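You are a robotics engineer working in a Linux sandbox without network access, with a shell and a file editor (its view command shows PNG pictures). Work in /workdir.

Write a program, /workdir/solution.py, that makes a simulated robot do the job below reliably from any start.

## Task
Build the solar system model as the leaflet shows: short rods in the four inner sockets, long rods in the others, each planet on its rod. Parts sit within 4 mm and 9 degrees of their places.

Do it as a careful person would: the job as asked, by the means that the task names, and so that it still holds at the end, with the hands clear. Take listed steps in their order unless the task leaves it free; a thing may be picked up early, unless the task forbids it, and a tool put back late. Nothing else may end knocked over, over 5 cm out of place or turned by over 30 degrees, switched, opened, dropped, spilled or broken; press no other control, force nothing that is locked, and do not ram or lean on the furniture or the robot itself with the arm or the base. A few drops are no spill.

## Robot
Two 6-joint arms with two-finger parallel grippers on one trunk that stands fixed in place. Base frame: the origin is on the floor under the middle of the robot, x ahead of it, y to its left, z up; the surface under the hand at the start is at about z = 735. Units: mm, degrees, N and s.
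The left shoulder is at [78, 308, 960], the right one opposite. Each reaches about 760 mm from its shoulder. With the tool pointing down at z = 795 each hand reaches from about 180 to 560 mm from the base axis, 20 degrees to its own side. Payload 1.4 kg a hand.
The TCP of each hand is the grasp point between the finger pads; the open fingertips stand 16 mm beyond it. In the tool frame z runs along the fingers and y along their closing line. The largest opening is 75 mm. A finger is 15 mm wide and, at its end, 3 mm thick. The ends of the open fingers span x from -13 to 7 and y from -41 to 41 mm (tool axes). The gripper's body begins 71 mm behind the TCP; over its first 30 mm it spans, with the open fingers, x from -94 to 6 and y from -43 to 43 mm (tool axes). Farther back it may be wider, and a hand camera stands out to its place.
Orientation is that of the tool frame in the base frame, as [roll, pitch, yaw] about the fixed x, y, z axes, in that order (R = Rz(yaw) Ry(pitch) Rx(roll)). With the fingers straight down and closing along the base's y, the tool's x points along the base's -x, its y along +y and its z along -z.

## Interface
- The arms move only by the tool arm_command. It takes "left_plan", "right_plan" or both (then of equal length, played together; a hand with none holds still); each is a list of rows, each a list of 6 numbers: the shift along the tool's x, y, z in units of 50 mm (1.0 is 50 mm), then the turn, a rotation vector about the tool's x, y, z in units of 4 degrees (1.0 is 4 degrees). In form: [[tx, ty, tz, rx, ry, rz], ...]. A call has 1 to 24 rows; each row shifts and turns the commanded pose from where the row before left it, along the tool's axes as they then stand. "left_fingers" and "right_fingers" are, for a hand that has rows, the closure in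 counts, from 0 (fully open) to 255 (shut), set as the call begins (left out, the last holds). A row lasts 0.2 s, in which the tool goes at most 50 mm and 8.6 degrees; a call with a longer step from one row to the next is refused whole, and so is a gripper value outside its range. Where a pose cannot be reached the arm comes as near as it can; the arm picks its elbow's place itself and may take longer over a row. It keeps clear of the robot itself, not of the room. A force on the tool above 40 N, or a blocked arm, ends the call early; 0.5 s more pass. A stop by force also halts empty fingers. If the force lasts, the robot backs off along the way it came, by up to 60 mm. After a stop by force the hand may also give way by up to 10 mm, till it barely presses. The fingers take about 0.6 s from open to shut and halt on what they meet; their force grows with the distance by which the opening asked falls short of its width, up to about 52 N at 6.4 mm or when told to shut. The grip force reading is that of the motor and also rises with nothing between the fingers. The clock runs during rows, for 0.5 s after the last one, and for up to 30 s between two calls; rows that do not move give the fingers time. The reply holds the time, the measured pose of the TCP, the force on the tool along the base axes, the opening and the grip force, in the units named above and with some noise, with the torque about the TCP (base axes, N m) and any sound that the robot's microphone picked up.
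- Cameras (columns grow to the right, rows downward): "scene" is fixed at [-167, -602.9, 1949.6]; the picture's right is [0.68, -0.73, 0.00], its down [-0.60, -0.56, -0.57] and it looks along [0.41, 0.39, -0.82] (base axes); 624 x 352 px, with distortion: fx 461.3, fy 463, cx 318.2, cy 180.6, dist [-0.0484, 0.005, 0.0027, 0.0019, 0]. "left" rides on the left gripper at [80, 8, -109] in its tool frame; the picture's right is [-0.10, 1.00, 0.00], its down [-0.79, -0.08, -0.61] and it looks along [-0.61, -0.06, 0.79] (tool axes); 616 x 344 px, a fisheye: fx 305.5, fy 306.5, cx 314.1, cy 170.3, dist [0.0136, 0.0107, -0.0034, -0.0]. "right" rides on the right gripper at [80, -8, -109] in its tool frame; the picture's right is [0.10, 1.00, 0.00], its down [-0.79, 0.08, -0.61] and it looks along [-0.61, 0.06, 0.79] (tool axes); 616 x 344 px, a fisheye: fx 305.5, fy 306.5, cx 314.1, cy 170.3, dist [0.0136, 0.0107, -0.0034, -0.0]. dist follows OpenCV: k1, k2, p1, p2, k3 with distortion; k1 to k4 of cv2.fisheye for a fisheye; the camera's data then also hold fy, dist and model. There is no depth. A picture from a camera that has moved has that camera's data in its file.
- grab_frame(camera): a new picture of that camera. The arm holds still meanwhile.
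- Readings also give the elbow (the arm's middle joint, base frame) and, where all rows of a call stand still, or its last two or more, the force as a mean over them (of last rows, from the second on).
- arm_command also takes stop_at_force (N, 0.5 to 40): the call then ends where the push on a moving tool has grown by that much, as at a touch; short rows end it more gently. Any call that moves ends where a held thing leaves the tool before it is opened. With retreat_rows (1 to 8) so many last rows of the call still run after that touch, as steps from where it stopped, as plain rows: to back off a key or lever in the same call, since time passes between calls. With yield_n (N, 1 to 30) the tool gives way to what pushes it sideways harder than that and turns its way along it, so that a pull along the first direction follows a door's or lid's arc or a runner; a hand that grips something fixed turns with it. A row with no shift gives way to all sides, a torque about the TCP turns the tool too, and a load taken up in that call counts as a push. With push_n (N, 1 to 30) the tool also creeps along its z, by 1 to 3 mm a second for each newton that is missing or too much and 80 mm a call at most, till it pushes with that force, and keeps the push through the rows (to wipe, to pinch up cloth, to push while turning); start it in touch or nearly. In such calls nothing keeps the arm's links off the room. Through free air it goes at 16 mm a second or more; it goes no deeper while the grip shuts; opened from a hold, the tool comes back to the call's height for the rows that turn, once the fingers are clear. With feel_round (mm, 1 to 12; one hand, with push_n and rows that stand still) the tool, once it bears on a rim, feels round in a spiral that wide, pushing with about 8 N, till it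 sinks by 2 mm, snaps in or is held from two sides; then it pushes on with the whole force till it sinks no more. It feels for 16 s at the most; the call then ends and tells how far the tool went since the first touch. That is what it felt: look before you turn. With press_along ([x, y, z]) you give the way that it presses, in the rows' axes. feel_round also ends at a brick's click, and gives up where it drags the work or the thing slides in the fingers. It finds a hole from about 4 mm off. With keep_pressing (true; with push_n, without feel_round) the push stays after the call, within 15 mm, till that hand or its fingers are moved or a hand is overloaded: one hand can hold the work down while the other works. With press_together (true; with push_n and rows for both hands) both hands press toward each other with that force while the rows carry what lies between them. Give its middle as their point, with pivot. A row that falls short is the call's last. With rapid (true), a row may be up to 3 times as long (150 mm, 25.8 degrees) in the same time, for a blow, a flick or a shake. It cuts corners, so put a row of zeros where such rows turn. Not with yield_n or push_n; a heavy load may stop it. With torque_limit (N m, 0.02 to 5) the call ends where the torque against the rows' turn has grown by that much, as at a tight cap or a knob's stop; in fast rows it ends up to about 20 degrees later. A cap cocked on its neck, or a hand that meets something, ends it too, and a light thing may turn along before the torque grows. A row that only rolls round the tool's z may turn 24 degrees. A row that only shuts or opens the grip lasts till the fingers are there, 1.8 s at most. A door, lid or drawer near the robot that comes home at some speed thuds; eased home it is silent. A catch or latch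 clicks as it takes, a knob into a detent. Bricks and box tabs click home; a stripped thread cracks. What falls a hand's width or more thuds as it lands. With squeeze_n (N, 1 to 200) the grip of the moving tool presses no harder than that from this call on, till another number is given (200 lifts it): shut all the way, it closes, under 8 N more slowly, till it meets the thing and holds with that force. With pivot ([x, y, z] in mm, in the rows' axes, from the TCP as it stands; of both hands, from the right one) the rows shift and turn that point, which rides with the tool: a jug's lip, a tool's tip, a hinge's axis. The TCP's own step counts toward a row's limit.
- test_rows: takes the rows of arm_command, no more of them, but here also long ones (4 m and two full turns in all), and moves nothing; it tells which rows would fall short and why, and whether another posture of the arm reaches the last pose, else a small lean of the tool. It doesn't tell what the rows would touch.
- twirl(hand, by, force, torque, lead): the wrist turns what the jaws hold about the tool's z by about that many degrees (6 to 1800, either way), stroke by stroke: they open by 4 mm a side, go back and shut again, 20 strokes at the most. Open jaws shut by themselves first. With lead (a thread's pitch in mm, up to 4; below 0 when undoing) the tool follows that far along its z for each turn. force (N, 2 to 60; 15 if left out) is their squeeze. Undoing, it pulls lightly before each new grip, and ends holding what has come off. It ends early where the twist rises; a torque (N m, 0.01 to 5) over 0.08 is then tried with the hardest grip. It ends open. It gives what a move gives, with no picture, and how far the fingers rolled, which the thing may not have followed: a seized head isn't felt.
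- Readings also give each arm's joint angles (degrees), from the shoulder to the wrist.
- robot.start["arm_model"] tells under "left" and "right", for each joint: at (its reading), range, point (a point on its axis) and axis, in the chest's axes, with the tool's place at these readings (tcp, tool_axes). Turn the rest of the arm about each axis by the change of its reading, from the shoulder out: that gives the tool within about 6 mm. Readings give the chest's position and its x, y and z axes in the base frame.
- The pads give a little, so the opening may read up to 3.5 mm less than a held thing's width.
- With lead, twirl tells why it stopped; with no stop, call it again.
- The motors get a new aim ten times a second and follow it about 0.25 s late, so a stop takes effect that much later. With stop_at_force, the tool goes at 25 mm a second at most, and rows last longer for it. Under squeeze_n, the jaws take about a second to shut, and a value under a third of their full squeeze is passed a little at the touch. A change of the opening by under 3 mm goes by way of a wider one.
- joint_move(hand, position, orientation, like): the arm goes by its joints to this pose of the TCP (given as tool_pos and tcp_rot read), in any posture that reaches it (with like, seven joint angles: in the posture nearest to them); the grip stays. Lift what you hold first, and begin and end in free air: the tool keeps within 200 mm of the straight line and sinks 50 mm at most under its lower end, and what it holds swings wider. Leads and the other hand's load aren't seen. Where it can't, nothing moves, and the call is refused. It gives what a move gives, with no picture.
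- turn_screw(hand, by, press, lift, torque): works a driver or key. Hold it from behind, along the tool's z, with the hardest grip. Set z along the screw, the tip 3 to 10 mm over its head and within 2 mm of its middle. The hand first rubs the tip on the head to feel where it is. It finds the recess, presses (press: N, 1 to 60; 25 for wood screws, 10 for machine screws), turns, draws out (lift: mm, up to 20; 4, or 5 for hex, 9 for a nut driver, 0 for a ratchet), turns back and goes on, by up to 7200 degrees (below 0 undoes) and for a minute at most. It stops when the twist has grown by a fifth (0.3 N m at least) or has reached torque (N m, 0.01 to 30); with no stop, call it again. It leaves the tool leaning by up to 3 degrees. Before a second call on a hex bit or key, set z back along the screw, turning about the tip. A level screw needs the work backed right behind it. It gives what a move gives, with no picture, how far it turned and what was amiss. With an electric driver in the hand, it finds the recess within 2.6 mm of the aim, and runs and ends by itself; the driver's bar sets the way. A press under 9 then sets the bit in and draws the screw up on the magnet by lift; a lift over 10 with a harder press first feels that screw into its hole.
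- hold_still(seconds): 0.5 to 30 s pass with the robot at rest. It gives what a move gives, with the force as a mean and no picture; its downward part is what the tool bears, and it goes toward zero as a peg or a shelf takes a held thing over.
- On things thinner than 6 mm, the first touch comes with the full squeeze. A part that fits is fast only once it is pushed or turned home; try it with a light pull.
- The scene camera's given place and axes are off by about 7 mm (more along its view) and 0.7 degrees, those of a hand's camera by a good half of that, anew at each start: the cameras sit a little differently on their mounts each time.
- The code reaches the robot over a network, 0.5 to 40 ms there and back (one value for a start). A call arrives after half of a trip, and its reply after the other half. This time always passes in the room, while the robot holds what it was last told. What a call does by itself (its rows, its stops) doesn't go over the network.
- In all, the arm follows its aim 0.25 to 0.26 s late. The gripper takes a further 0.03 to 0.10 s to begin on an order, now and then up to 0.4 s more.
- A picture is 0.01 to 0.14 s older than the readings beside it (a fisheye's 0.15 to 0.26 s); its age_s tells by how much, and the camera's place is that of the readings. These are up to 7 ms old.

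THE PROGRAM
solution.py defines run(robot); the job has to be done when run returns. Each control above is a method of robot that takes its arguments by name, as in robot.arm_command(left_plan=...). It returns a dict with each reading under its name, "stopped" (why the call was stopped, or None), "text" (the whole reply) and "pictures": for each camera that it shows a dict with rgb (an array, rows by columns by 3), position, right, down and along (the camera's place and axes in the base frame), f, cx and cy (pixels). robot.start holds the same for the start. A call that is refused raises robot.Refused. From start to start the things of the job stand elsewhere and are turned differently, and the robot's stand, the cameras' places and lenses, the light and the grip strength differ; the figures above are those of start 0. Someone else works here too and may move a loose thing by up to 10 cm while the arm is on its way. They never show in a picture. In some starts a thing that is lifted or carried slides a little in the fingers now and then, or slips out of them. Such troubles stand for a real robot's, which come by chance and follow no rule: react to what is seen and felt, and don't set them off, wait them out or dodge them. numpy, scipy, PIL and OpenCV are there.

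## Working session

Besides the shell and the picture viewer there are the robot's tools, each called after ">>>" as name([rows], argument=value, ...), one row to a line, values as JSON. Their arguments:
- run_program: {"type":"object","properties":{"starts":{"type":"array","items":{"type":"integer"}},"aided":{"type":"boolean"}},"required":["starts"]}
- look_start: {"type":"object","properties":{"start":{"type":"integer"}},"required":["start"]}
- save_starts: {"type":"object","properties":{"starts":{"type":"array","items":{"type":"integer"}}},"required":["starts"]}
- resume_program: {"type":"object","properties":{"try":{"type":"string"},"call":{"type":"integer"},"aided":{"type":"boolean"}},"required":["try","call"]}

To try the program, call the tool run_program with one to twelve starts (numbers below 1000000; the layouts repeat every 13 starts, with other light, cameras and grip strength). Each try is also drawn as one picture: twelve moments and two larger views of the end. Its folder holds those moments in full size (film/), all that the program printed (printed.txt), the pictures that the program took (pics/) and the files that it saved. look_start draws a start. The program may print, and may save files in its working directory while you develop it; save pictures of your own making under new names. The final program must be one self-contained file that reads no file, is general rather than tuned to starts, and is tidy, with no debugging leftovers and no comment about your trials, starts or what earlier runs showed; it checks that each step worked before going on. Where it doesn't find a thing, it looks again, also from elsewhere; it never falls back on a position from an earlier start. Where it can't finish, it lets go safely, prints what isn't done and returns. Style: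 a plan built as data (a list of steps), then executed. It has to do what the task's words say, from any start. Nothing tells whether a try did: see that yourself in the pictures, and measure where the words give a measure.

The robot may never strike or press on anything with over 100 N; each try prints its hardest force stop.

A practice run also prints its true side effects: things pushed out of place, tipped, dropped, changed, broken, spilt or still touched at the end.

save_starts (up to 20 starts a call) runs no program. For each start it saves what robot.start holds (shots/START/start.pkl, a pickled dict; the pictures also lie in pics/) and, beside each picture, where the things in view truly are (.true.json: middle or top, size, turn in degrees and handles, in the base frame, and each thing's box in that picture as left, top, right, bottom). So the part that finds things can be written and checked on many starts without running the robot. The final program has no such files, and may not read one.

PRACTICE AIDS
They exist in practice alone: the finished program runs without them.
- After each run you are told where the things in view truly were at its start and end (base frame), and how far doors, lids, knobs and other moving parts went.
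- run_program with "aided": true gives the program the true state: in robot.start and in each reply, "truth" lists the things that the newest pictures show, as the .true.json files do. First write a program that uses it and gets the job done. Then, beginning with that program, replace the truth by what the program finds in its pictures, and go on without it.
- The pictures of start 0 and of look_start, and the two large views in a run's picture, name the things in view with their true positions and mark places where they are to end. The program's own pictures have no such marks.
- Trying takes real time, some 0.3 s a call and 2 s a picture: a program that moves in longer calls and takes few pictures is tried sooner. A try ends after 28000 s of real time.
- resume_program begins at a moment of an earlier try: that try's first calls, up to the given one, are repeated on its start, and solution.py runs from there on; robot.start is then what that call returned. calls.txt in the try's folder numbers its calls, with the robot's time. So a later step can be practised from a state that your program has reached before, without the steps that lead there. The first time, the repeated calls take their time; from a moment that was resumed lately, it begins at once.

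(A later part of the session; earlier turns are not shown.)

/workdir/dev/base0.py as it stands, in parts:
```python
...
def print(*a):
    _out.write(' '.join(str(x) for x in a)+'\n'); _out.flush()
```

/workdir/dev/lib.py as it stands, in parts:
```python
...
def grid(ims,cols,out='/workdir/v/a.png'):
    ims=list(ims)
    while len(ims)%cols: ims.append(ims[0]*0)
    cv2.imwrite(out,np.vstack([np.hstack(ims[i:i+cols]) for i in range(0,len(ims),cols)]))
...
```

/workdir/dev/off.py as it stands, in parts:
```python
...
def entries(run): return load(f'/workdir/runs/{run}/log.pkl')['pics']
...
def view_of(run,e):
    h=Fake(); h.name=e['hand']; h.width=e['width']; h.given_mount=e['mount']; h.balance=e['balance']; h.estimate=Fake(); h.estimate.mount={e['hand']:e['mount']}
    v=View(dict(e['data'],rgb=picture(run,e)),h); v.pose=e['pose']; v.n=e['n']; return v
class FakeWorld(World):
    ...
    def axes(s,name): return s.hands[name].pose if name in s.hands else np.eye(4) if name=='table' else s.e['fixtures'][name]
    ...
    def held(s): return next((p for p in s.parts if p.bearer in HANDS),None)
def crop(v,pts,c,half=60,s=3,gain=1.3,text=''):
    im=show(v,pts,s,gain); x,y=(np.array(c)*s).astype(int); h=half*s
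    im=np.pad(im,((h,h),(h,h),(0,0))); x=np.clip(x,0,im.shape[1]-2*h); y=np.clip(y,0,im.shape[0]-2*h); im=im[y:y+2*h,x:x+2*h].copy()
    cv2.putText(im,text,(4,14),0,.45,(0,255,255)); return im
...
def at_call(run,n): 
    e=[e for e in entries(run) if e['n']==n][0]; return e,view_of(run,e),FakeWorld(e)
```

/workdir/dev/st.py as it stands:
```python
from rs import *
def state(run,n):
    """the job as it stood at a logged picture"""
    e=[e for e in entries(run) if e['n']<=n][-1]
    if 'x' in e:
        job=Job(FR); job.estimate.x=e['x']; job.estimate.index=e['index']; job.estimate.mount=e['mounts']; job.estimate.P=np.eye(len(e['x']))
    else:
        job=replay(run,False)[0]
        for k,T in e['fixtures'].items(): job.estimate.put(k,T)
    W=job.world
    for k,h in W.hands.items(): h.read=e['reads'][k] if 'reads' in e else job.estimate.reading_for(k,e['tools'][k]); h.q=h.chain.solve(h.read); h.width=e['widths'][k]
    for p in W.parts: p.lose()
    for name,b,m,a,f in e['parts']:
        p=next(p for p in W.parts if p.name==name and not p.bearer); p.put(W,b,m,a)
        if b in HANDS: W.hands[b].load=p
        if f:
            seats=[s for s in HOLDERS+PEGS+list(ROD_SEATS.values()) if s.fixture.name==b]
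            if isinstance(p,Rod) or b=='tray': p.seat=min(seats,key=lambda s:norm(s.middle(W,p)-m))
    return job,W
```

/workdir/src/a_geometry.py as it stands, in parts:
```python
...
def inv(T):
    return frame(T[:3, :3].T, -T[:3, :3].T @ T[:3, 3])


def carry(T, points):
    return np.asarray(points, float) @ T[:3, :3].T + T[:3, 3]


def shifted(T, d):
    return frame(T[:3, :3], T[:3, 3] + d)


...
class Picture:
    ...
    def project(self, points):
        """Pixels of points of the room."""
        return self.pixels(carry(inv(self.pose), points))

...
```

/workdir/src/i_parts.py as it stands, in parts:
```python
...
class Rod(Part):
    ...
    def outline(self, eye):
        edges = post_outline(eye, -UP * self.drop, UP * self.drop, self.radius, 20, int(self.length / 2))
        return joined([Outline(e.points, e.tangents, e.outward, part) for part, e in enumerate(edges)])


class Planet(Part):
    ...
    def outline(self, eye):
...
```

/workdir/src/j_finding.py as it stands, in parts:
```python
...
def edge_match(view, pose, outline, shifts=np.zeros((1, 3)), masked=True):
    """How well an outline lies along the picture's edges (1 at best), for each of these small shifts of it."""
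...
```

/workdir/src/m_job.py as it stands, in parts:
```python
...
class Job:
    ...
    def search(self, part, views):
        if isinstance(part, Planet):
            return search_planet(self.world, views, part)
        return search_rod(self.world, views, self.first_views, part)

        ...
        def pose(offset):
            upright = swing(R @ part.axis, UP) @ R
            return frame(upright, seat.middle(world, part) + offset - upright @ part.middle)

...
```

>>> run_program(starts=[104,105,107,108,110,111,116,118,120,123], aided=true)

```text
start 104: the program ran to its end; ended at 1063 s after 611 calls; force stops 0; side effects: none; picture: runs/028_start104/film.png
truly, at the start (base frame, mm): solar system base middle [468.0, -73.0, 766.0], turned -87.0 degrees; short rod middle [363.0, 181.0, 773.0], turned -86.0 degrees; small grey planet middle [384.0, -384.0, 754.0], turned -58.0 degrees; short rod middle [367.0, 121.0, 773.0], turned -86.0 degrees; cream planet middle [481.0, -335.0, 766.0], turned -94.0 degrees; short rod middle [422.0, 185.0, 773.0], turned -86.0 degrees; blue and green planet middle [297.0, -435.0, 758.0], turned -39.0 degrees; short rod middle [427.0, 125.0, 773.0], turned -86.0 degrees; red planet middle [336.0, -354.0, 756.0], turned 4.0 degrees; long rod middle [482.0, 189.0, 790.0], turned -86.0 degrees; striped orange planet middle [598.0, -189.0, 760.0], turned -19.0 degrees; long rod middle [487.0, 130.0, 790.0], turned -86.0 degrees; ringed yellow planet middle [486.0, -444.0, 762.0], turned 90.0 degrees; long rod middle [542.0, 194.0, 790.0], turned -86.0 degrees; teal planet middle [282.0, -241.0, 753.0], turned 5.0 degrees; long rod middle [546.0, 134.0, 790.0], turned -86.0 degrees
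truly, at the end (base frame, mm): solar system base middle [468.0, -73.0, 766.0], turned -87.0 degrees; short rod middle [450.0, -20.0, 783.0], turned -105.0 degrees; small grey planet middle [450.0, -20.0, 813.0], turned -2.0 degrees; short rod middle [430.0, -127.0, 783.0], turned -111.0 degrees; cream planet middle [430.0, -127.0, 817.0], turned -59.0 degrees; short rod middle [393.0, -61.0, 783.0], turned -129.0 degrees; blue and green planet middle [393.0, -61.0, 817.0], turned -24.0 degrees; short rod middle [504.0, -151.0, 783.0], turned -116.0 degrees; red planet middle [504.0, -151.0, 815.0], turned 64.0 degrees; long rod middle [572.0, -101.0, 800.0], turned -136.0 degrees; striped orange planet middle [526.0, 5.0, 861.0], turned 109.0 degrees; long rod middle [526.0, 5.0, 800.0], turned -96.0 degrees; ringed yellow planet middle [572.0, -101.0, 856.0], turned 129.0 degrees; long rod middle [441.0, -197.0, 800.0], turned -140.0 degrees; teal planet middle [384.0, 11.0, 855.0], turned 0.0 degrees; long rod middle [384.0, 11.0, 800.0], turned -106.0 degrees
The model is built.

start 105: the program ran to its end; ended at 1181 s after 637 calls; force stops 0; side effects: none; picture: runs/028_start105/film.png
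truly, at the start (base frame, mm): solar system base middle [501.0, 130.0, 766.0], turned -94.0 degrees; short rod middle [422.0, 392.0, 773.0], turned -92.0 degrees; small grey planet middle [364.0, -242.0, 754.0], turned 11.0 degrees; short rod middle [420.0, 332.0, 773.0], turned -92.0 degrees; cream planet middle [678.0, -149.0, 750.0], turned 117.0 degrees; short rod middle [482.0, 390.0, 773.0], turned -92.0 degrees; blue and green planet middle [345.0, -194.0, 758.0], turned -71.0 degrees; short rod middle [480.0, 330.0, 773.0], turned -92.0 degrees; red planet middle [372.0, -45.0, 747.0], turned -19.0 degrees; long rod middle [542.0, 389.0, 790.0], turned -92.0 degrees; striped orange planet middle [572.0, -113.0, 768.0], turned 31.0 degrees; long rod middle [540.0, 329.0, 790.0], turned -92.0 degrees; ringed yellow planet middle [631.0, -284.0, 754.0], turned 77.0 degrees; long rod middle [602.0, 387.0, 790.0], turned -92.0 degrees; teal planet middle [411.0, -180.0, 761.0], turned -112.0 degrees; long rod middle [600.0, 327.0, 790.0], turned -92.0 degrees
truly, at the end (base frame, mm): solar system base middle [501.0, 130.0, 766.0], turned -94.0 degrees; short rod middle [491.0, 184.0, 783.0], turned -151.0 degrees; small grey planet middle [491.0, 185.0, 813.0], turned 167.0 degrees; short rod middle [457.0, 80.0, 783.0], turned -121.0 degrees; cream planet middle [457.0, 80.0, 817.0], turned 152.0 degrees; short rod middle [528.0, 48.0, 783.0], turned -131.0 degrees; blue and green planet middle [429.0, 150.0, 817.0], turned 40.0 degrees; short rod middle [429.0, 151.0, 783.0], turned -117.0 degrees; red planet middle [528.0, 48.0, 815.0], turned 6.0 degrees; long rod middle [429.0, 223.0, 800.0], turned -116.0 degrees; striped orange planet middle [569.0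, 199.0, 861.0], turned 96.0 degrees; long rod middle [569.0, 199.0, 800.0], turned -107.0 degrees; ringed yellow planet middle [602.0, 89.0, 856.0], turned -180.0 degrees; long rod middle [460.0, 9.0, 800.0], turned -131.0 degrees; teal planet middle [429.0, 223.0, 855.0], turned -22.0 degrees; long rod middle [601.0, 89.0, 800.0], turned -117.0 degrees
The model is built.

start 107: the program ran to its end; ended at 1324 s after 704 calls; force stops 0; side effects: none; picture: runs/028_start107/film.png
truly, at the start (base frame, mm): solar system base middle [474.0, 104.0, 766.0], turned -90.0 degrees; short rod middle [362.0, 399.0, 773.0], turned -91.0 degrees; small grey planet middle [277.0, -1.0, 746.0], turned -135.0 degrees; short rod middle [361.0, 339.0, 773.0], turned -91.0 degrees; cream planet middle [537.0, -300.0, 750.0], turned -107.0 degrees; short rod middle [422.0, 398.0, 773.0], turned -91.0 degrees; blue and green planet middle [280.0, -170.0, 750.0], turned -171.0 degrees; short rod middle [421.0, 338.0, 773.0], turned -91.0 degrees; red planet middle [336.0, -181.0, 756.0], turned -148.0 degrees; long rod middle [482.0, 397.0, 790.0], turned -91.0 degrees; striped orange planet middle [628.0, -228.0, 760.0], turned -164.0 degrees; long rod middle [481.0, 337.0, 790.0], turned -91.0 degrees; ringed yellow planet middle [463.0, -107.0, 763.0], turned 12.0 degrees; long rod middle [542.0, 395.0, 790.0], turned -91.0 degrees; teal planet middle [376.0, -349.0, 753.0], turned 125.0 degrees; long rod middle [541.0, 335.0, 790.0], turned -91.0 degrees
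truly, at the end (base frame, mm): solar system base middle [474.0, 104.0, 766.0], turned -90.0 degrees; short rod middle [459.0, 158.0, 783.0], turned -136.0 degrees; small grey planet middle [459.0, 158.0, 813.0], turned -115.0 degrees; short rod middle [433.0, 52.0, 783.0], turned -137.0 degrees; cream planet middle [433.0, 52.0, 817.0], turned -58.0 degrees; short rod middle [505.0, 24.0, 783.0], turned -140.0 degrees; blue and green planet middle [399.0, 120.0, 817.0], turned -36.0 degrees; short rod middle [399.0, 120.0, 783.0], turned -116.0 degrees; red planet middle [505.0, 24.0, 815.0], turned -118.0 degrees; long rod middle [576.0, 70.0, 800.0], turned -126.0 degrees; striped orange planet middle [536.0, 178.0, 861.0], turned -19.0 degrees; long rod middle [395.0, 192.0, 800.0], turned -117.0 degrees; ringed yellow planet middle [576.0, 70.0, 856.0], turned 74.0 degrees; long rod middle [536.0, 178.0, 800.0], turned -116.0 degrees; teal planet middle [395.0, 192.0, 855.0], turned 100.0 degrees; long rod middle [440.0, -18.0, 800.0], turned -131.0 degrees
The model is built.

start 108: the program ran to its end; ended at 1146 s after 636 calls; force stops 0; side effects: none; picture: runs/028_start108/film.png
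truly, at the start (base frame, mm): solar system base middle [496.0, 3.0, 766.0], turned -99.0 degrees; short rod middle [399.0, 288.0, 773.0], turned -90.0 degrees; small grey planet middle [464.0, -382.0, 746.0], turned -17.0 degrees; short rod middle [398.0, 228.0, 773.0], turned -90.0 degrees; cream planet middle [713.0, -221.0, 750.0], turned 120.0 degrees; short rod middle [459.0, 288.0, 773.0], turned -90.0 degrees; blue and green planet middle [351.0, -245.0, 758.0], turned -106.0 degrees; short rod middle [458.0, 228.0, 773.0], turned -90.0 degrees; red planet middle [365.0, -191.0, 756.0], turned -83.0 degrees; long rod middle [519.0, 287.0, 790.0], turned -90.0 degrees; striped orange planet middle [632.0, -372.0, 760.0], turned 149.0 degrees; long rod middle [518.0, 227.0, 790.0], turned -90.0 degrees; ringed yellow planet middle [525.0, -263.0, 762.0], turned -171.0 degrees; long rod middle [579.0, 287.0, 790.0], turned -90.0 degrees; teal planet middle [406.0, -391.0, 753.0], turned -76.0 degrees; long rod middle [578.0, 227.0, 790.0], turned -90.0 degrees
truly, at the end (base frame, mm): solar system base middle [496.0, 3.0, 766.0], turned -99.0 degrees; short rod middle [515.0, -81.0, 783.0], turned -131.0 degrees; small grey planet middle [490.0, 58.0, 813.0], turned 33.0 degrees; short rod middle [424.0, 30.0, 783.0], turned -115.0 degrees; cream planet middle [448.0, -42.0, 817.0], turned -94.0 degrees; short rod middle [448.0, -42.0, 783.0], turned -130.0 degrees; blue and green planet middle [424.0, 30.0, 817.0], turned -76.0 degrees; short rod middle [490.0, 59.0, 783.0], turned -115.0 degrees; red planet middle [515.0, -81.0, 815.0], turned -118.0 degrees; long rod middle [431.0, 101.0, 800.0], turned -121.0 degrees; striped orange planet middle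 [569.0, 67.0, 861.0], turned -130.0 degrees; long rod middle [568.0, 67.0, 800.0], turned -107.0 degrees; ringed yellow planet middle [592.0, -46.0, 856.0], turned 169.0 degrees; long rod middle [445.0, -113.0, 800.0], turned -143.0 degrees; teal planet middle [431.0, 102.0, 855.0], turned -84.0 degrees; long rod middle [592.0, -46.0, 800.0], turned -116.0 degrees
The model is built.

start 110: the program ran to its end; ended at 940 s after 522 calls; force stops 0; side effects: none; picture: runs/028_start110/film.png
truly, at the start (base frame, mm): solar system base middle [363.0, 22.0, 766.0], turned -91.0 degrees; short rod middle [254.0, 294.0, 773.0], turned -95.0 degrees; small grey planet middle [223.0, -379.0, 746.0], turned 52.0 degrees; short rod middle [249.0, 234.0, 773.0], turned -95.0 degrees; cream planet middle [385.0, -196.0, 758.0], turned -86.0 degrees; short rod middle [313.0, 289.0, 773.0], turned -95.0 degrees; blue and green planet middle [216.0, -293.0, 758.0], turned 140.0 degrees; short rod middle [308.0, 229.0, 773.0], turned -95.0 degrees; red planet middle [174.0, -238.0, 748.0], turned 162.0 degrees; long rod middle [373.0, 284.0, 790.0], turned -95.0 degrees; striped orange planet middle [512.0, -391.0, 760.0], turned 135.0 degrees; long rod middle [368.0, 224.0, 790.0], turned -95.0 degrees; ringed yellow planet middle [387.0, -389.0, 754.0], turned -65.0 degrees; long rod middle [433.0, 279.0, 790.0], turned -95.0 degrees; teal planet middle [259.0, -223.0, 761.0], turned 28.0 degrees; long rod middle [428.0, 219.0, 790.0], turned -95.0 degrees
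truly, at the end (base frame, mm): solar system base middle [363.0, 22.0, 766.0], turned -91.0 degrees; short rod middle [321.0, -29.0, 783.0], turned -155.0 degrees; small grey planet middle [349.0, 76.0, 813.0], turned 76.0 degrees; short rod middle [349.0, 76.0, 783.0], turned -111.0 degrees; cream planet middle [321.0, -29.0, 817.0], turned -101.0 degrees; short rod middle [394.0, -58.0, 783.0], turned -121.0 degrees; blue and green planet middle [289.0, 39.0, 817.0], turned -113.0 degrees; short rod middle [289.0, 39.0, 783.0], turned -75.0 degrees; red planet middle [394.0, -58.0, 815.0], turned 101.0 degrees; long rod middle [465.0, -13.0, 800.0], turned -130.0 degrees; striped orange planet middle [426.0, 95.0, 861.0], turned -160.0 degrees; long rod middle [328.0, -100.0, 800.0], turned -139.0 degrees; ringed yellow planet middle [465.0, -13.0, 856.0], turned 30.0 degrees; long rod middle [285.0, 111.0, 800.0], turned -135.0 degrees; teal planet middle [285.0, 111.0, 855.0], turned 168.0 degrees; long rod middle [426.0, 95.0, 800.0], turned -115.0 degrees
The model is built.

start 111: the program ran to its end; ended at 1198 s after 643 calls; force stops 0; side effects: none; picture: runs/028_start111/film.png
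truly, at the start (base frame, mm): solar system base middle [411.0, 51.0, 766.0], turned -91.0 degrees; short rod middle [319.0, 359.0, 773.0], turned -96.0 degrees; small grey planet middle [278.0, -353.0, 746.0], turned -32.0 degrees; short rod middle [313.0, 299.0, 773.0], turned -96.0 degrees; cream planet middle [560.0, -236.0, 750.0], turned -106.0 degrees; short rod middle [378.0, 353.0, 773.0], turned -96.0 degrees; blue and green planet middle [219.0, -297.0, 750.0], turned -176.0 degrees; short rod middle [372.0, 293.0, 773.0], turned -96.0 degrees; red planet middle [259.0, -175.0, 756.0], turned -55.0 degrees; long rod middle [438.0, 347.0, 790.0], turned -96.0 degrees; striped orange planet middle [472.0, -156.0, 768.0], turned 47.0 degrees; long rod middle [432.0, 287.0, 790.0], turned -96.0 degrees; ringed yellow planet middle [433.0, -263.0, 770.0], turned -90.0 degrees; long rod middle [498.0, 341.0, 790.0], turned -96.0 degrees; teal planet middle [338.0, -152.0, 761.0], turned -169.0 degrees; long rod middle [492.0, 281.0, 790.0], turned -96.0 degrees
truly, at the end (base frame, mm): solar system base middle [411.0, 51.0, 766.0], turned -91.0 degrees; short rod middle [370.0, 0.0, 783.0], turned -151.0 degrees; small grey planet middle [397.0, 106.0, 813.0], turned 79.0 degrees; short rod middle [397.0, 106.0, 783.0], turned -127.0 degrees; cream planet middle [370.0, 0.0, 817.0], turned -61.0 degrees; short rod middle [443.0, -29.0, 783.0], turned -137.0 degrees; blue and green planet middle [337.0, 68.0, 817.0], turned -30.0 degrees; short rod middle [337.0, 68.0, 783.0], turned -136.0 degrees; red planet middle [443.0, -29.0, 815.0], turned -136.0 degrees; long rod middle [333.0, 140.0, 800.0], turned -136.0 degrees; striped orange planet middle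 [474.0, 125.0, 861.0], turned 63.0 degrees; long rod middle [474.0, 125.0, 800.0], turned -121.0 degrees; ringed yellow planet middle [514.0, 17.0, 856.0], turned -65.0 degrees; long rod middle [377.0, -71.0, 800.0], turned -156.0 degrees; teal planet middle [333.0, 140.0, 855.0], turned -139.0 degrees; long rod middle [513.0, 17.0, 800.0], turned -127.0 degrees
The model is built.

start 116: the program ran to its end; ended at 1046 s after 568 calls; force stops 0; side effects: none; picture: runs/028_start116/film.png
truly, at the start (base frame, mm): solar system base middle [416.0, 64.0, 766.0], turned -89.0 degrees; short rod middle [311.0, 332.0, 773.0], turned -94.0 degrees; small grey planet middle [237.0, -80.0, 746.0], turned -82.0 degrees; short rod middle [307.0, 273.0, 773.0], turned -94.0 degrees; cream planet middle [456.0, -254.0, 758.0], turned -179.0 degrees; short rod middle [371.0, 328.0, 773.0], turned -94.0 degrees; blue and green planet middle [246.0, -329.0, 750.0], turned -99.0 degrees; short rod middle [367.0, 268.0, 773.0], turned -94.0 degrees; red planet middle [292.0, -154.0, 756.0], turned -26.0 degrees; long rod middle [431.0, 324.0, 790.0], turned -94.0 degrees; striped orange planet middle [576.0, -106.0, 759.0], turned 142.0 degrees; long rod middle [426.0, 264.0, 790.0], turned -94.0 degrees; ringed yellow planet middle [531.0, -297.0, 762.0], turned -135.0 degrees; long rod middle [490.0, 320.0, 790.0], turned -94.0 degrees; teal planet middle [305.0, -248.0, 761.0], turned -169.0 degrees; long rod middle [486.0, 260.0, 790.0], turned -94.0 degrees
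truly, at the end (base frame, mm): solar system base middle [416.0, 64.0, 766.0], turned -89.0 degrees; short rod middle [400.0, 117.0, 783.0], turned -135.0 degrees; small grey planet middle [400.0, 118.0, 813.0], turned -32.0 degrees; short rod middle [377.0, 11.0, 783.0], turned -124.0 degrees; cream planet middle [377.0, 11.0, 817.0], turned -144.0 degrees; short rod middle [450.0, -15.0, 783.0], turned -135.0 degrees; blue and green planet middle [342.0, 78.0, 817.0], turned 9.0 degrees; short rod middle [341.0, 78.0, 783.0], turned -124.0 degrees; red planet middle [450.0, -15.0, 815.0], turned -41.0 degrees; long rod middle [520.0, 33.0, 800.0], turned -125.0 degrees; striped orange planet middle [476.0, 140.0, 861.0], turned 57.0 degrees; long rod middle [335.0, 150.0, 800.0], turned -114.0 degrees; ringed yellow planet middle [519.0, 33.0, 856.0], turned -50.0 degrees; long rod middle [477.0, 140.0, 800.0], turned -115.0 degrees; teal planet middle [335.0, 150.0, 855.0], turned 81.0 degrees; long rod middle [386.0, -60.0, 800.0], turned -134.0 degrees
Venus on its rod: the Venus is not where it was
Jupiter on its rod: stopped in row 11 (left hand): the held thing left the tool; the commanded pose is now the measured one
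The model is built.

start 118: the program ran to its end; ended at 1305 s after 689 calls; force stops 0; side effects: none; picture: runs/028_start118/film.png
truly, at the start (base frame, mm): solar system base middle [501.0, 130.0, 766.0], turned -94.0 degrees; short rod middle [422.0, 392.0, 773.0], turned -92.0 degrees; small grey planet middle [364.0, -242.0, 754.0], turned 11.0 degrees; short rod middle [420.0, 332.0, 773.0], turned -92.0 degrees; cream planet middle [678.0, -149.0, 750.0], turned 117.0 degrees; short rod middle [482.0, 390.0, 773.0], turned -92.0 degrees; blue and green planet middle [345.0, -194.0, 758.0], turned -71.0 degrees; short rod middle [480.0, 330.0, 773.0], turned -92.0 degrees; red planet middle [372.0, -45.0, 747.0], turned -19.0 degrees; long rod middle [542.0, 389.0, 790.0], turned -92.0 degrees; striped orange planet middle [572.0, -113.0, 768.0], turned 31.0 degrees; long rod middle [540.0, 329.0, 790.0], turned -92.0 degrees; ringed yellow planet middle [631.0, -284.0, 754.0], turned 77.0 degrees; long rod middle [602.0, 387.0, 790.0], turned -92.0 degrees; teal planet middle [411.0, -180.0, 761.0], turned -112.0 degrees; long rod middle [600.0, 327.0, 790.0], turned -92.0 degrees
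truly, at the end (base frame, mm): solar system base middle [501.0, 130.0, 766.0], turned -94.0 degrees; short rod middle [491.0, 184.0, 783.0], turned -137.0 degrees; small grey planet middle [491.0, 185.0, 813.0], turned 146.0 degrees; short rod middle [457.0, 80.0, 783.0], turned -122.0 degrees; cream planet middle [457.0, 80.0, 817.0], turned 152.0 degrees; short rod middle [528.0, 48.0, 783.0], turned -131.0 degrees; blue and green planet middle [428.0, 150.0, 817.0], turned 34.0 degrees; short rod middle [428.0, 151.0, 783.0], turned -118.0 degrees; red planet middle [528.0, 48.0, 815.0], turned -127.0 degrees; long rod middle [569.0, 199.0, 800.0], turned -117.0 degrees; striped orange planet middle [568.0, 199.0, 861.0], turned 97.0 degrees; long rod middle [429.0, 223.0, 800.0], turned -107.0 degrees; ringed yellow planet middle [601.0, 89.0, 856.0], turned -178.0 degrees; long rod middle [460.0, 9.0, 800.0], turned -141.0 degrees; teal planet middle [429.0, 222.0, 855.0], turned -11.0 degrees; long rod middle [601.0, 89.0, 800.0], turned -119.0 degrees
The model is built.

start 120: the program ran to its end; ended at 1979 s after 1106 calls; force stops 0; side effects: none; picture: runs/028_start120/film.png
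truly, at the start (base frame, mm): solar system base middle [474.0, 104.0, 766.0], turned -90.0 degrees; short rod middle [362.0, 399.0, 773.0], turned -91.0 degrees; small grey planet middle [277.0, -1.0, 746.0], turned -135.0 degrees; short rod middle [361.0, 339.0, 773.0], turned -91.0 degrees; cream planet middle [537.0, -300.0, 750.0], turned -107.0 degrees; short rod middle [422.0, 398.0, 773.0], turned -91.0 degrees; blue and green planet middle [280.0, -170.0, 750.0], turned -171.0 degrees; short rod middle [421.0, 338.0, 773.0], turned -91.0 degrees; red planet middle [336.0, -181.0, 756.0], turned -148.0 degrees; long rod middle [482.0, 397.0, 790.0], turned -91.0 degrees; striped orange planet middle [628.0, -228.0, 760.0], turned -164.0 degrees; long rod middle [481.0, 337.0, 790.0], turned -91.0 degrees; ringed yellow planet middle [463.0, -107.0, 763.0], turned 12.0 degrees; long rod middle [542.0, 395.0, 790.0], turned -91.0 degrees; teal planet middle [376.0, -349.0, 753.0], turned 125.0 degrees; long rod middle [541.0, 335.0, 790.0], turned -91.0 degrees
truly, at the end (base frame, mm): solar system base middle [474.0, 104.0, 766.0], turned -90.0 degrees; short rod middle [459.0, 158.0, 783.0], turned -141.0 degrees; small grey planet middle [459.0, 158.0, 813.0], turned -100.0 degrees; short rod middle [433.0, 52.0, 783.0], turned -132.0 degrees; cream planet middle [433.0, 52.0, 817.0], turned -62.0 degrees; short rod middle [505.0, 24.0, 783.0], turned -140.0 degrees; blue and green planet middle [399.0, 121.0, 817.0], turned -45.0 degrees; short rod middle [399.0, 120.0, 783.0], turned -125.0 degrees; red planet middle [505.0, 24.0, 815.0], turned -118.0 degrees; long rod middle [395.0, 192.0, 800.0], turned -116.0 degrees; striped orange planet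 middle [536.0, 178.0, 861.0], turned -18.0 degrees; long rod middle [576.0, 70.0, 800.0], turned -126.0 degrees; ringed yellow planet middle [576.0, 70.0, 856.0], turned 123.0 degrees; long rod middle [536.0, 178.0, 800.0], turned -117.0 degrees; teal planet middle [395.0, 192.0, 855.0], turned 71.0 degrees; long rod middle [440.0, -18.0, 800.0], turned -142.0 degrees
a short rod in the socket of Earth: the rod does not go in
a short rod in the socket of Earth: the rod does not go in
a short rod in the socket of Earth: the rod does not go in
The model is built.

start 123: the program ran to its end; ended at 963 s after 525 calls; force stops 0; side effects: none; picture: runs/028_start123/film.png
truly, at the start (base frame, mm): solar system base middle [363.0, 22.0, 766.0], turned -91.0 degrees; short rod middle [254.0, 294.0, 773.0], turned -95.0 degrees; small grey planet middle [223.0, -379.0, 746.0], turned 52.0 degrees; short rod middle [249.0, 234.0, 773.0], turned -95.0 degrees; cream planet middle [385.0, -196.0, 758.0], turned -86.0 degrees; short rod middle [314.0, 289.0, 773.0], turned -95.0 degrees; blue and green planet middle [216.0, -293.0, 758.0], turned 140.0 degrees; short rod middle [309.0, 229.0, 773.0], turned -95.0 degrees; red planet middle [174.0, -238.0, 748.0], turned 161.0 degrees; long rod middle [373.0, 284.0, 790.0], turned -95.0 degrees; striped orange planet middle [512.0, -391.0, 760.0], turned 135.0 degrees; long rod middle [368.0, 224.0, 790.0], turned -95.0 degrees; ringed yellow planet middle [387.0, -389.0, 754.0], turned -65.0 degrees; long rod middle [433.0, 279.0, 790.0], turned -95.0 degrees; teal planet middle [259.0, -223.0, 761.0], turned 28.0 degrees; long rod middle [428.0, 219.0, 790.0], turned -95.0 degrees
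truly, at the end (base frame, mm): solar system base middle [363.0, 22.0, 766.0], turned -91.0 degrees; short rod middle [322.0, -30.0, 783.0], turned -125.0 degrees; small grey planet middle [349.0, 76.0, 813.0], turned 76.0 degrees; short rod middle [349.0, 76.0, 783.0], turned -110.0 degrees; cream planet middle [322.0, -30.0, 817.0], turned -101.0 degrees; short rod middle [394.0, -58.0, 783.0], turned -121.0 degrees; blue and green planet middle [289.0, 39.0, 817.0], turned -54.0 degrees; short rod middle [289.0, 39.0, 783.0], turned -75.0 degrees; red planet middle [394.0, -58.0, 815.0], turned 101.0 degrees; long rod middle [465.0, -13.0, 800.0], turned -130.0 degrees; striped orange planet middle [426.0, 95.0, 861.0], turned -160.0 degrees; long rod middle [328.0, -100.0, 800.0], turned -139.0 degrees; ringed yellow planet middle [465.0, -13.0, 856.0], turned 30.0 degrees; long rod middle [285.0, 111.0, 800.0], turned -135.0 degrees; teal planet middle [285.0, 111.0, 855.0], turned 168.0 degrees; long rod middle [426.0, 95.0, 800.0], turned -115.0 degrees
The model is built.
```

```bash
cd /workdir/dev; awk '/===== a short rod in the socket of Earth/,/===== a short rod in the socket of Mars/' ../runs/028_start120/out.txt | grep -vE "travel|line err" | sed 's/  */ /g;s/\[ /[/g;s/ \]/]/g' | cut -c1-175 | (head -34; echo ...; tail -12)
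```

```text
 77 142 ===== a short rod in the socket of Earth
 77 142 PICK short rod left cost 0.2 open 24.0 pitch 8 [412. 341. 773.] rack
 81 150 closed in [-0.6 -0.1 1.1]
 86 157 watch [-0.1 0. 19.2] [-0.13 0. -0.99] w 6.7 true [399.0, 123.0, 820.0] tilt 1
 90 164 press from [-0.6 -0.5 17.7] strokes 2 pitch 7
 92 167 press ended 15.1 miss [0.7 -0.5 15.1] steps [[4.5, 2.2], [2.2, 0.4]] F [0.8 0.1 2.6]
 94 169 watch [0.4 0. 23.2] [-0.13 -0. -0.99] w 6.7 true [400.0, 120.0, 824.0] tilt 1
 96 172 press from [-0.3 0.3 21.7] strokes 1 pitch 8
 103 183 press ended -4.0 miss [0.2 -0.2 -4.] steps [[4.5, 5.4], [5.0, 3.7], [4.1, 4.9], [5.0, 5.2], [5.0, 4.3], [4.3, 2.2], [2.2, 0.1]] F [2.3 -0.2 6.]
 105 186 watch [0.4 0. 23.2] [-0.13 -0. -0.99] w 6.7 true [400.0, 119.0, 828.0] tilt 1
 115 202 press from [-0.9 -0.2 22.2] strokes 5 pitch 8
 121 211 press ended -4.1 miss [-0.1 0. -4.1] steps [[4.5, 5.4], [5.0, 4.9], [5.0, 4.7], [5.0, 5.1], [5.0, 5.5], [5.0, 0.8]] F [-0.5 0.8 3.5]
 123 214 watch [0.4 0. 23.2] [-0.13 -0. -0.99] w 6.7 true [399.0, 120.0, 828.0] tilt 0
 127 221 press from [0.5 -0.4 21.1] strokes 2 pitch 8
 133 230 press ended -4.0 miss [0.2 -0.5 -4.] steps [[4.5, 5.1], [5.0, 4.7], [5.0, 4.2], [5.0, 6.4], [5.0, 4.5], [4.8, 0.3]] F [0.1 0.7 4.7]
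 135 234 watch [0.4 0. 23.2] [-0.13 -0. -0.99] w 6.7 true [398.0, 121.0, 828.0] tilt 1
 139 240 press from [-3. -0.6 21.1] strokes 2 pitch 7
 142 244 press ended 11.8 miss [-3.2 -0.4 11.8] steps [[4.5, 5.2], [5.0, 3.9], [4.1, 0.2]] F [1.1 -0.4 5.7]
 144 247 watch [0.4 0. 23.2] [-0.13 -0. -0.99] w 6.7 true [394.0, 121.0, 828.0] tilt 1
 150 257 press from [2.3 -0.4 20.9] strokes 3 pitch 7
 154 263 press ended 10.0 miss [0.6 -0. 10.] steps [[4.5, 4.8], [4.8, 3.0], [3.0, 2.1], [4.3, 1.1]] F [0.2 0.2 3.3]
 156 266 watch [0.4 0. 23.2] [-0.13 -0. -0.99] w 6.7 true [398.0, 120.0, 827.0] tilt 0
 166 282 press from [-0.5 0.3 21.] strokes 5 pitch 7
 173 292 press ended -4.0 miss [-0.1 0.1 -3.9] steps [[4.5, 4.4], [4.4, 4.7], [4.7, 3.7], [5.0, 5.3], [3.9, 4.1], [4.1, 2.7], [2.7, 0.1]] F [1.2 -0.6 4.9]
 175 296 watch [0.4 0. 23.2] [-0.13 -0. -0.99] w 6.7 true [398.0, 120.0, 829.0] tilt 0
 185 312 press from [-0.7 -1.4 22.3] strokes 5 pitch 8
 191 321 press ended -4.2 miss [0.3 0.1 -4.2] steps [[4.5, 5.0], [5.0, 5.3], [5.0, 2.3], [4.8, 7.8], [5.0, 4.1], [4.7, 2.1]] F [0.2 -0.5 4.7]
 193 324 watch [0.4 0. 23.2] [-0.13 -0. -0.99] w 6.7 true [399.0, 120.0, 828.0] tilt 0
 199 334 press from [-3.8 -0.5 21.8] strokes 3 pitch 7
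 202 338 press ended 12.2 miss [-3.3 -0.4 12.2] steps [[4.5, 5.0], [5.0, 4.5], [4.5, 0.1]] F [1.4 -0.7 4.2]
 204 341 watch [0.4 0. 23.2] [-0.13 -0. -0.99] w 6.7 true [395.0, 121.0, 827.0] tilt 0
 208 348 press from [3.2 0. 21.4] strokes 2 pitch 7
 212 354 press ended 12.1 miss [3.1 -0.6 12.1] steps [[4.5, 3.8], [3.8, 4.0], [4.0, 1.4], [1.4, 0.1]] F [0.7 0.6 4.2]
 213 356 SEAT False
...
9 722 press from [3.4 -0.3 18.8] strokes 2 pitch 8
 452 726 press ended 12.0 miss [3.3 -0. 12.] steps [[4.5, 4.3], [4.3, 2.5], [2.5, 0.1]] F [0.3 1. 4.]
 453 728 SEAT False
 453 728 RECOVER 
 457 734 watch [0.4 0. 23.2] [-0.13 -0. -0.99] w 6.7 true [400.0, 119.0, 829.0] tilt 0
 461 740 press from [-0.3 -0.4 17.8] strokes 2 pitch 7
 467 749 press ended -3.8 miss [0.1 -0.2 -3.8] steps [[4.5, 4.7], [4.7, 3.9], [5.0, 4.5], [5.0, 5.6], [4.1, 2.7], [2.7, 0.1]] F [0.5 0.5 4.2]
 470 753 check short rod 1.5 0.54 moved [-0.6 0.5 -0.3] tilt 0 
 470 753 SEAT True
 470 753 ===== a short rod in the socket of Mars
```

```bash
cd /workdir/dev; awk '/===== Jupiter on/,/===== Saturn on/' ../runs/028_start116/out.txt | grep -vE "line err|press from|watch|check Jupiter 6" | sed 's/  */ /g;s/\[ /[/g;s/ \]/]/g;s/steps.*//' | cut -c1-150; for r in ../runs/028_start*; do echo $(basename $r) inspects $(grep -c INSPECT $r/out.txt) setdowns $(grep -c SETDOWN $r/out.txt) presses $(grep -c "press ended.*\[.*steps" $r/out.txt) heard $(grep -c heard $r/out.txt); done
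```

```text
 317 550 ===== Jupiter on its rod
 320 560 check Jupiter 3 0.81 moved [-0. -0. -0.2] tilt 0 true [576.0, -106.0, 759.0] tilt 106
 320 560 PICK Jupiter right cost 0.4 open 66.0 pitch 30 [575. -109. 759.] table
 322 564 check Jupiter 5 0.7 moved [-0.3 0.3 -0.] tilt 0 true [576.0, -106.0, 759.0] tilt 106
 324 569 closed in [-1.5 -1. -1.5]
 328 573 SETDOWN Jupiter
 333 587 press ended 3.6 miss 
 333 587 release at [272. 200. 760.] tilt 0
 337 594 check Jupiter 3 0.68 moved [0. -0. 0.1] tilt 0 true [274.0, 200.0, 759.0] tilt 105
 337 594 PICK Jupiter left cost 0.7 open 66.0 pitch 8 [274. 200. 759.] table
 341 606 check Jupiter 5 0.83 moved [0.2 -0. -0.2] tilt 0 true [274.0, 200.0, 759.0] tilt 105
 343 610 closed in [-0.2 0.7 -0.6]
 !! 346 stopped in row 11 (left hand): the held thing left the tool; the commanded pose is now the measured one
 346 615 TROUBLE in line stopped in row 11 (left hand): the held thing left the tool; the commanded pose is now the measured 
 346 615 RECOVER 
 347 616 FIND Jupiter
 347 616 SWEEP 
 367 657 check Jupiter 3 0.91 moved [-0. 0. -0.] tilt 0 true [294.0, 197.0, 760.0] tilt 82
 367 657 PICK Jupiter left cost 0.4 open 66.0 pitch 23 [296. 196. 759.] table
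 369 661 check Jupiter 5 0.96 moved [0.2 -0.3 -0.] tilt 0 true [294.0, 197.0, 760.0] tilt 82
 371 666 closed in [-2.5 1.3 -1.]
 383 684 press ended 11.3 miss [4.4 0.1 11.4] 
 389 692 press ended 11.2 miss [3.8 -0.7 11.3] 
 397 704 press ended 11.2 miss [2.1 -0.4 11.3] 
 398 706 SEAT False
 408 733 INSPECT 83 [0.87 0.08 -0.48] tilt 36 true [299.0, -62.0, 1070.0] tilt 38
 408 733 SETDOWN Jupiter
 413 746 press ended 3.0 miss 
 413 746 release at [270. 198. 760.] tilt 39
 417 756 check Jupiter 3 0.98 moved [-0. 0. -0.3] tilt 39 true [269.0, 198.0, 760.0] tilt 41
 417 756 PICK Jupiter right cost 0.5 open 66.0 pitch 31 [270. 199. 760.] table
 421 769 check Jupiter 5 0.74 moved [-0.3 -1.1 -0.5] tilt 39 true [269.0, 198.0, 760.0] tilt 41
 423 774 closed in [1.1 2.6 0.9]
 437 804 INSPECT 2 [0.13 -0.01 -0.99] tilt 50 true [302.0, 59.0, 1069.0] tilt 47
 437 804 SETDOWN Jupiter
 442 819 press ended 4.6 miss 
 442 819 release at [261. -38. 761.] tilt 1
 446 825 check Jupiter 3 1.04 moved [0. 0.1 -0.4] tilt 0 true [263.0, -38.0, 760.0] tilt 0
 446 825 PICK Jupiter left cost 0.7 open 66.0 pitch 15 [263. -38. 759.] table
 449 835 check Jupiter 5 0.72 moved [-0.5 -1.5 -0.2] tilt 0 true [263.0, -38.0, 760.0] tilt 0
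 451 839 closed in [-1.5 2.4 -1.6]
 466 866 press ended -0.3 miss [2.9 0.2 -0.3] 
 466 866 release at [480. 137. 861.] tilt 1
 469 869 check Jupiter 1.5 0.64 moved [-0.5 0.2 -0.2] tilt 0 
 469 869 SEAT True
 469 869 ===== Saturn on its rod
028_start104 inspects 2 setdowns 2 presses 26 heard 0
028_start105 inspects 3 setdowns 8 presses 20 heard 0
028_start107 inspects 6 setdowns 9 presses 22 heard 0
028_start108 inspects 3 setdowns 4 presses 22 heard 0
028_start110 inspects 1 setdowns 1 presses 19 heard 0
028_start111 inspects 4 setdowns 5 presses 22 heard 0
028_start116 inspects 2 setdowns 3 presses 20 heard 0
028_start118 inspects 4 setdowns 9 presses 22 heard 0
028_start120 inspects 6 setdowns 9 presses 53 heard 0
028_start123 inspects 2 setdowns 2 presses 19 heard 0
```

```bash
cd /workdir/dev; cat > x5.py <<'E'
import glob,re,numpy as np
n=0
for f in sorted(glob.glob('/workdir/runs/02[2-8]_start*/out.txt')):
    rod=False; W=[]; H=[]
    for l in open(f):
        if 'PICK' in l: rod=' rod' in l; W=[]; H=[]; kind=' '.join(l.split()[3:6]); c0=l.split()[0]
        if not rod: continue
        m=re.search(r'(\d+) +\d+ +watch \[(.*?)\]',l)
        if m: W.append((int(m[1]),np.array(m[2].split(),float)[2]))
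        m=re.search(r'press ended (\S+)',l)
        if m: H.append(float(m[1]))
        if 'SEAT True' in l:
            n+=1; z=[w[1] for w in W]; base=18 if 'short' in kind else 35.5
            if np.ptp(z)>2 or z[0]>base+3.2 or not -2.5<H[-1]<3: print(f.split('/')[3],kind,c0,[w for i,w in enumerate(W) if i==0 or w[1]!=W[i-1][1]],'heights',H[:6],H[-1])
            rod=False
print(n)
E
python3 x5.py | cut -c1-200
```

```text
022_start53 long rod left 436 [(443, np.float64(29.4)), (463, np.float64(31.7))] heights [17.5, 18.6, 1.2] 1.2
022_start56 short rod left 510 [(518, np.float64(16.2)), (520, np.float64(15.9)), (549, np.float64(16.8)), (566, np.float64(16.5))] heights [14.6, 6.3, 12.1, 13.5, 14.2, 13.8] 3.2
022_start59 long rod left 403 [(410, np.float64(39.7)), (412, np.float64(36.8)), (425, np.float64(36.4))] heights [12.4, -1.3] -1.3
024_start0 short rod right 183 [(194, np.float64(20.1))] heights [-1.9, 5.7, 5.3] 5.3
024_start0 long rod right 349 [(361, np.float64(41.0))] heights [1.5, -7.1, -4.8, 5.2] 5.2
024_start10 short rod right 218 [(230, np.float64(19.1))] heights [-0.6, -2.5] -2.5
024_start12 short rod left 46 [(58, np.float64(18.6)), (74, np.float64(24.7))] heights [-4.0, 17.6, 9.3, 9.3, 3.0] 3.0
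024_start12 short rod right 157 [(168, np.float64(21.3))] heights [3.5, -0.6] -0.6
028_start120 short rod left 77 [(86, np.float64(19.2)), (94, np.float64(23.2))] heights [15.1, -4.0, -4.1, -4.0, 11.8, 10.0] -3.8
483
```

```bash
cd /workdir/dev; cat off.py | head -40; cat > x6.py <<'E'
from st import *
run='028_start120'; ims=[]
for n in (86,94,105):
    job,W=state(run,n); e=[e for e in entries(run) if e['n']==n][0]; v=view_of(run,e) if 'view_of' in globals() else None
    print(n,v)
E
python3 x6.py; cat rs.py | head -30
```

```text
from lib import *
class Fake: pass
def entries(run): return load(f'/workdir/runs/{run}/log.pkl')['pics']
import functools
@functools.lru_cache(None)
def picfiles(run):
    fs=sorted((f for f in glob.glob(f"/workdir/runs/{run}/pics/*.png") if not os.path.basename(f).startswith('000')),key=lambda x:int(os.path.basename(x).split('_')[0]))
    ns=[int(l.split()[0]) for l in open(f"/workdir/runs/{run}/calls.txt") if 'grab' in l]
    return dict(zip(ns,fs))
def picture(run,e): return cv2.imread(picfiles(run)[e['n']])[...,::-1].copy()
def view_of(run,e):
    h=Fake(); h.name=e['hand']; h.width=e['width']; h.given_mount=e['mount']; h.balance=e['balance']; h.estimate=Fake(); h.estimate.mount={e['hand']:e['mount']}
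    v=View(dict(e['data'],rgb=picture(run,e)),h); v.pose=e['pose']; v.n=e['n']; return v
class FakeWorld(World):
    def __init__(s,e):
        s.e=e; s.hands={}; s.parts=[]
        for k,T in e['tools'].items(): s.hands[k]=Fake(); s.hands[k].pose=T
        s.planets=kit()[1]
        for n,b,m,a,f in e['parts']:
            p=s.planets[n] if n in s.planets else Rod(n,60. if 'short' in n else 95.); p.put(s,b,m,a); p.seat=f; s.parts.append(p)
    def axes(s,name): return s.hands[name].pose if name in s.hands else np.eye(4) if name=='table' else s.e['fixtures'][name]
    def fixtures(s): return [(f,s.e['fixtures'][f.name]) for f in FIXTURES if f.name in s.e['fixtures']]
    def held(s): return next((p for p in s.parts if p.bearer in HANDS),None)
def crop(v,pts,c,half=60,s=3,gain=1.3,text=''):
    im=show(v,pts,s,gain); x,y=(np.array(c)*s).astype(int); h=half*s
    im=np.pad(im,((h,h),(h,h),(0,0))); x=np.clip(x,0,im.shape[1]-2*h); y=np.clip(y,0,im.shape[0]-2*h); im=im[y:y+2*h,x:x+2*h].copy()
    cv2.putText(im,text,(4,14),0,.45,(0,255,255)); return im
def drawn(v,part,pose): return v.project(carry(pose,part.outline(carry(inv(pose),v.pose[:3,3])).points))
def at_call(run,n): 
    e=[e for e in entries(run) if e['n']==n][0]; return e,view_of(run,e),FakeWorld(e)
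86 <lib.View object at 0x7f269b3f3cb0>
94 <lib.View object at 0x7f269acd5810>
105 <lib.View object at 0x7f269acd65d0>
from off import *
START=load(glob.glob('/workdir/shots/*/start.pkl')[0])
class FR: start=START
def replay(run,planets=True):
    import json
    E=entries(run)[:8]; E=E if E[7]['tag']=='sweep' else E[:7]; job=Job(FR); V=[]; truth={}
    if E[0]['tag']!='sweep':
        E=[dict(n=n,hand=v[0],mount=job.hands[v[0]].given_mount,width=v[4],data=json.load(open(f[:-3]+'json')),truth=[]) for (n,f),v in zip(picfiles(run).items(),VANTAGES)]
        for e in entries(run)[::-1]:
            for t in e['truth']: truth[tname(t)]=t
    for e in E:
        h=job.hands[e['hand']]; h.given_mount=job.estimate.mount[h.name]=e['mount']; h.width=e['width']
        v=View(dict(e['data'],rgb=picture(run,e)),h); v.n=e['n']; V.append(v)
        for t in e['truth']: truth[tname(t)]=t
    job.sweep=lambda *a:V
    if planets: job.survey()
    else:
        global SEARCH_ORDER
        import lib; keep=lib.SEARCH_ORDER; lib.SEARCH_ORDER=(); job.survey(); lib.SEARCH_ORDER=keep
    return job,V,truth
if __name__=='__main__':
    import lib
    job,V,truth=replay('018_start46'); p=job.planets['Venus']; W=job.world; print(p.where(W)[0]); p.lose()
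    m0=lib.measure_planet
    def mp(W,V,p,m,a):
        r=m0(W,V,p,m,a); print(m,r[0][:3,3],r[1]); return r
    lib.measure_planet=mp; search_planet(W,V,p)
    m=np.array([557,-241,749.]); print(floor_under(W,m[None]),[(bool(in_sight(v,m[None],W.solids([p]))[0]),ball_scores(v,p,m+np.mgrid[-6:7:2,-6:7:2,0:1].reshape(3,-1).T).max().round(2)) for v in V]); print(mp(W,V,p,m,UP))
    for v in V[:4]:
        c=v.project(m); print([x.round(2) for x in (v.sample(c,v.warmth),v.sample(c,v.green),v.sample(c,v.light),v.sample(c,p.likeness(v)))], v.sample(c+[25,25],v.warmth),v.sample(c+[25,25],v.green))
```

```bash
cd /workdir/dev; cat > x6.py <<'E'
from off import *
run='028_start120'; ims=[]
for n in (86,94):
    e,v,W=at_call(run,n); rod=W.held(); pose=rod.pose(W); closing=W.axes(rod.bearer)[:3,1]
    o=rod.outline(carry(inv(pose),v.pose[:3,3])); top=o[(o.part==2)&(np.abs(o.points@pose[:3,:3].T@closing)<3)]
    sl=np.arange(-4,22,.5); m=np.array([edge_match(v,shifted(pose,-s*pose[:3,2]),top,masked=False)[0] for s in sl]); print(n,rod.middle,m.round(2)[:26])
    c=v.project(carry(pose,top.points)); ims+= [crop(v,[],c.mean(0),50,4,1.6,str(n)),crop(v,[c,v.project(carry(shifted(pose,-5*pose[:3,2]),top.points))],c.mean(0),50,4,1.6)]
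grid(ims,4)
E
python3 x6.py
```

```text
86 [-0.13  0.   19.25] [-0.18 -0.15 -0.11 -0.1  -0.11 -0.13 -0.13 -0.07  0.05  0.18  0.28  0.34  0.38  0.4   0.41  0.4   0.38  0.38  0.37  0.35  0.3   0.21  0.08 -0.07 -0.2  -0.26]
94 [-0.13 -0.   19.25] [-0.33 -0.33 -0.32 -0.32 -0.33 -0.34 -0.35 -0.31 -0.22 -0.11  0.01  0.1   0.15  0.18  0.2   0.23  0.31  0.37  0.37  0.35  0.29  0.2   0.07 -0.08 -0.2  -0.27]
```

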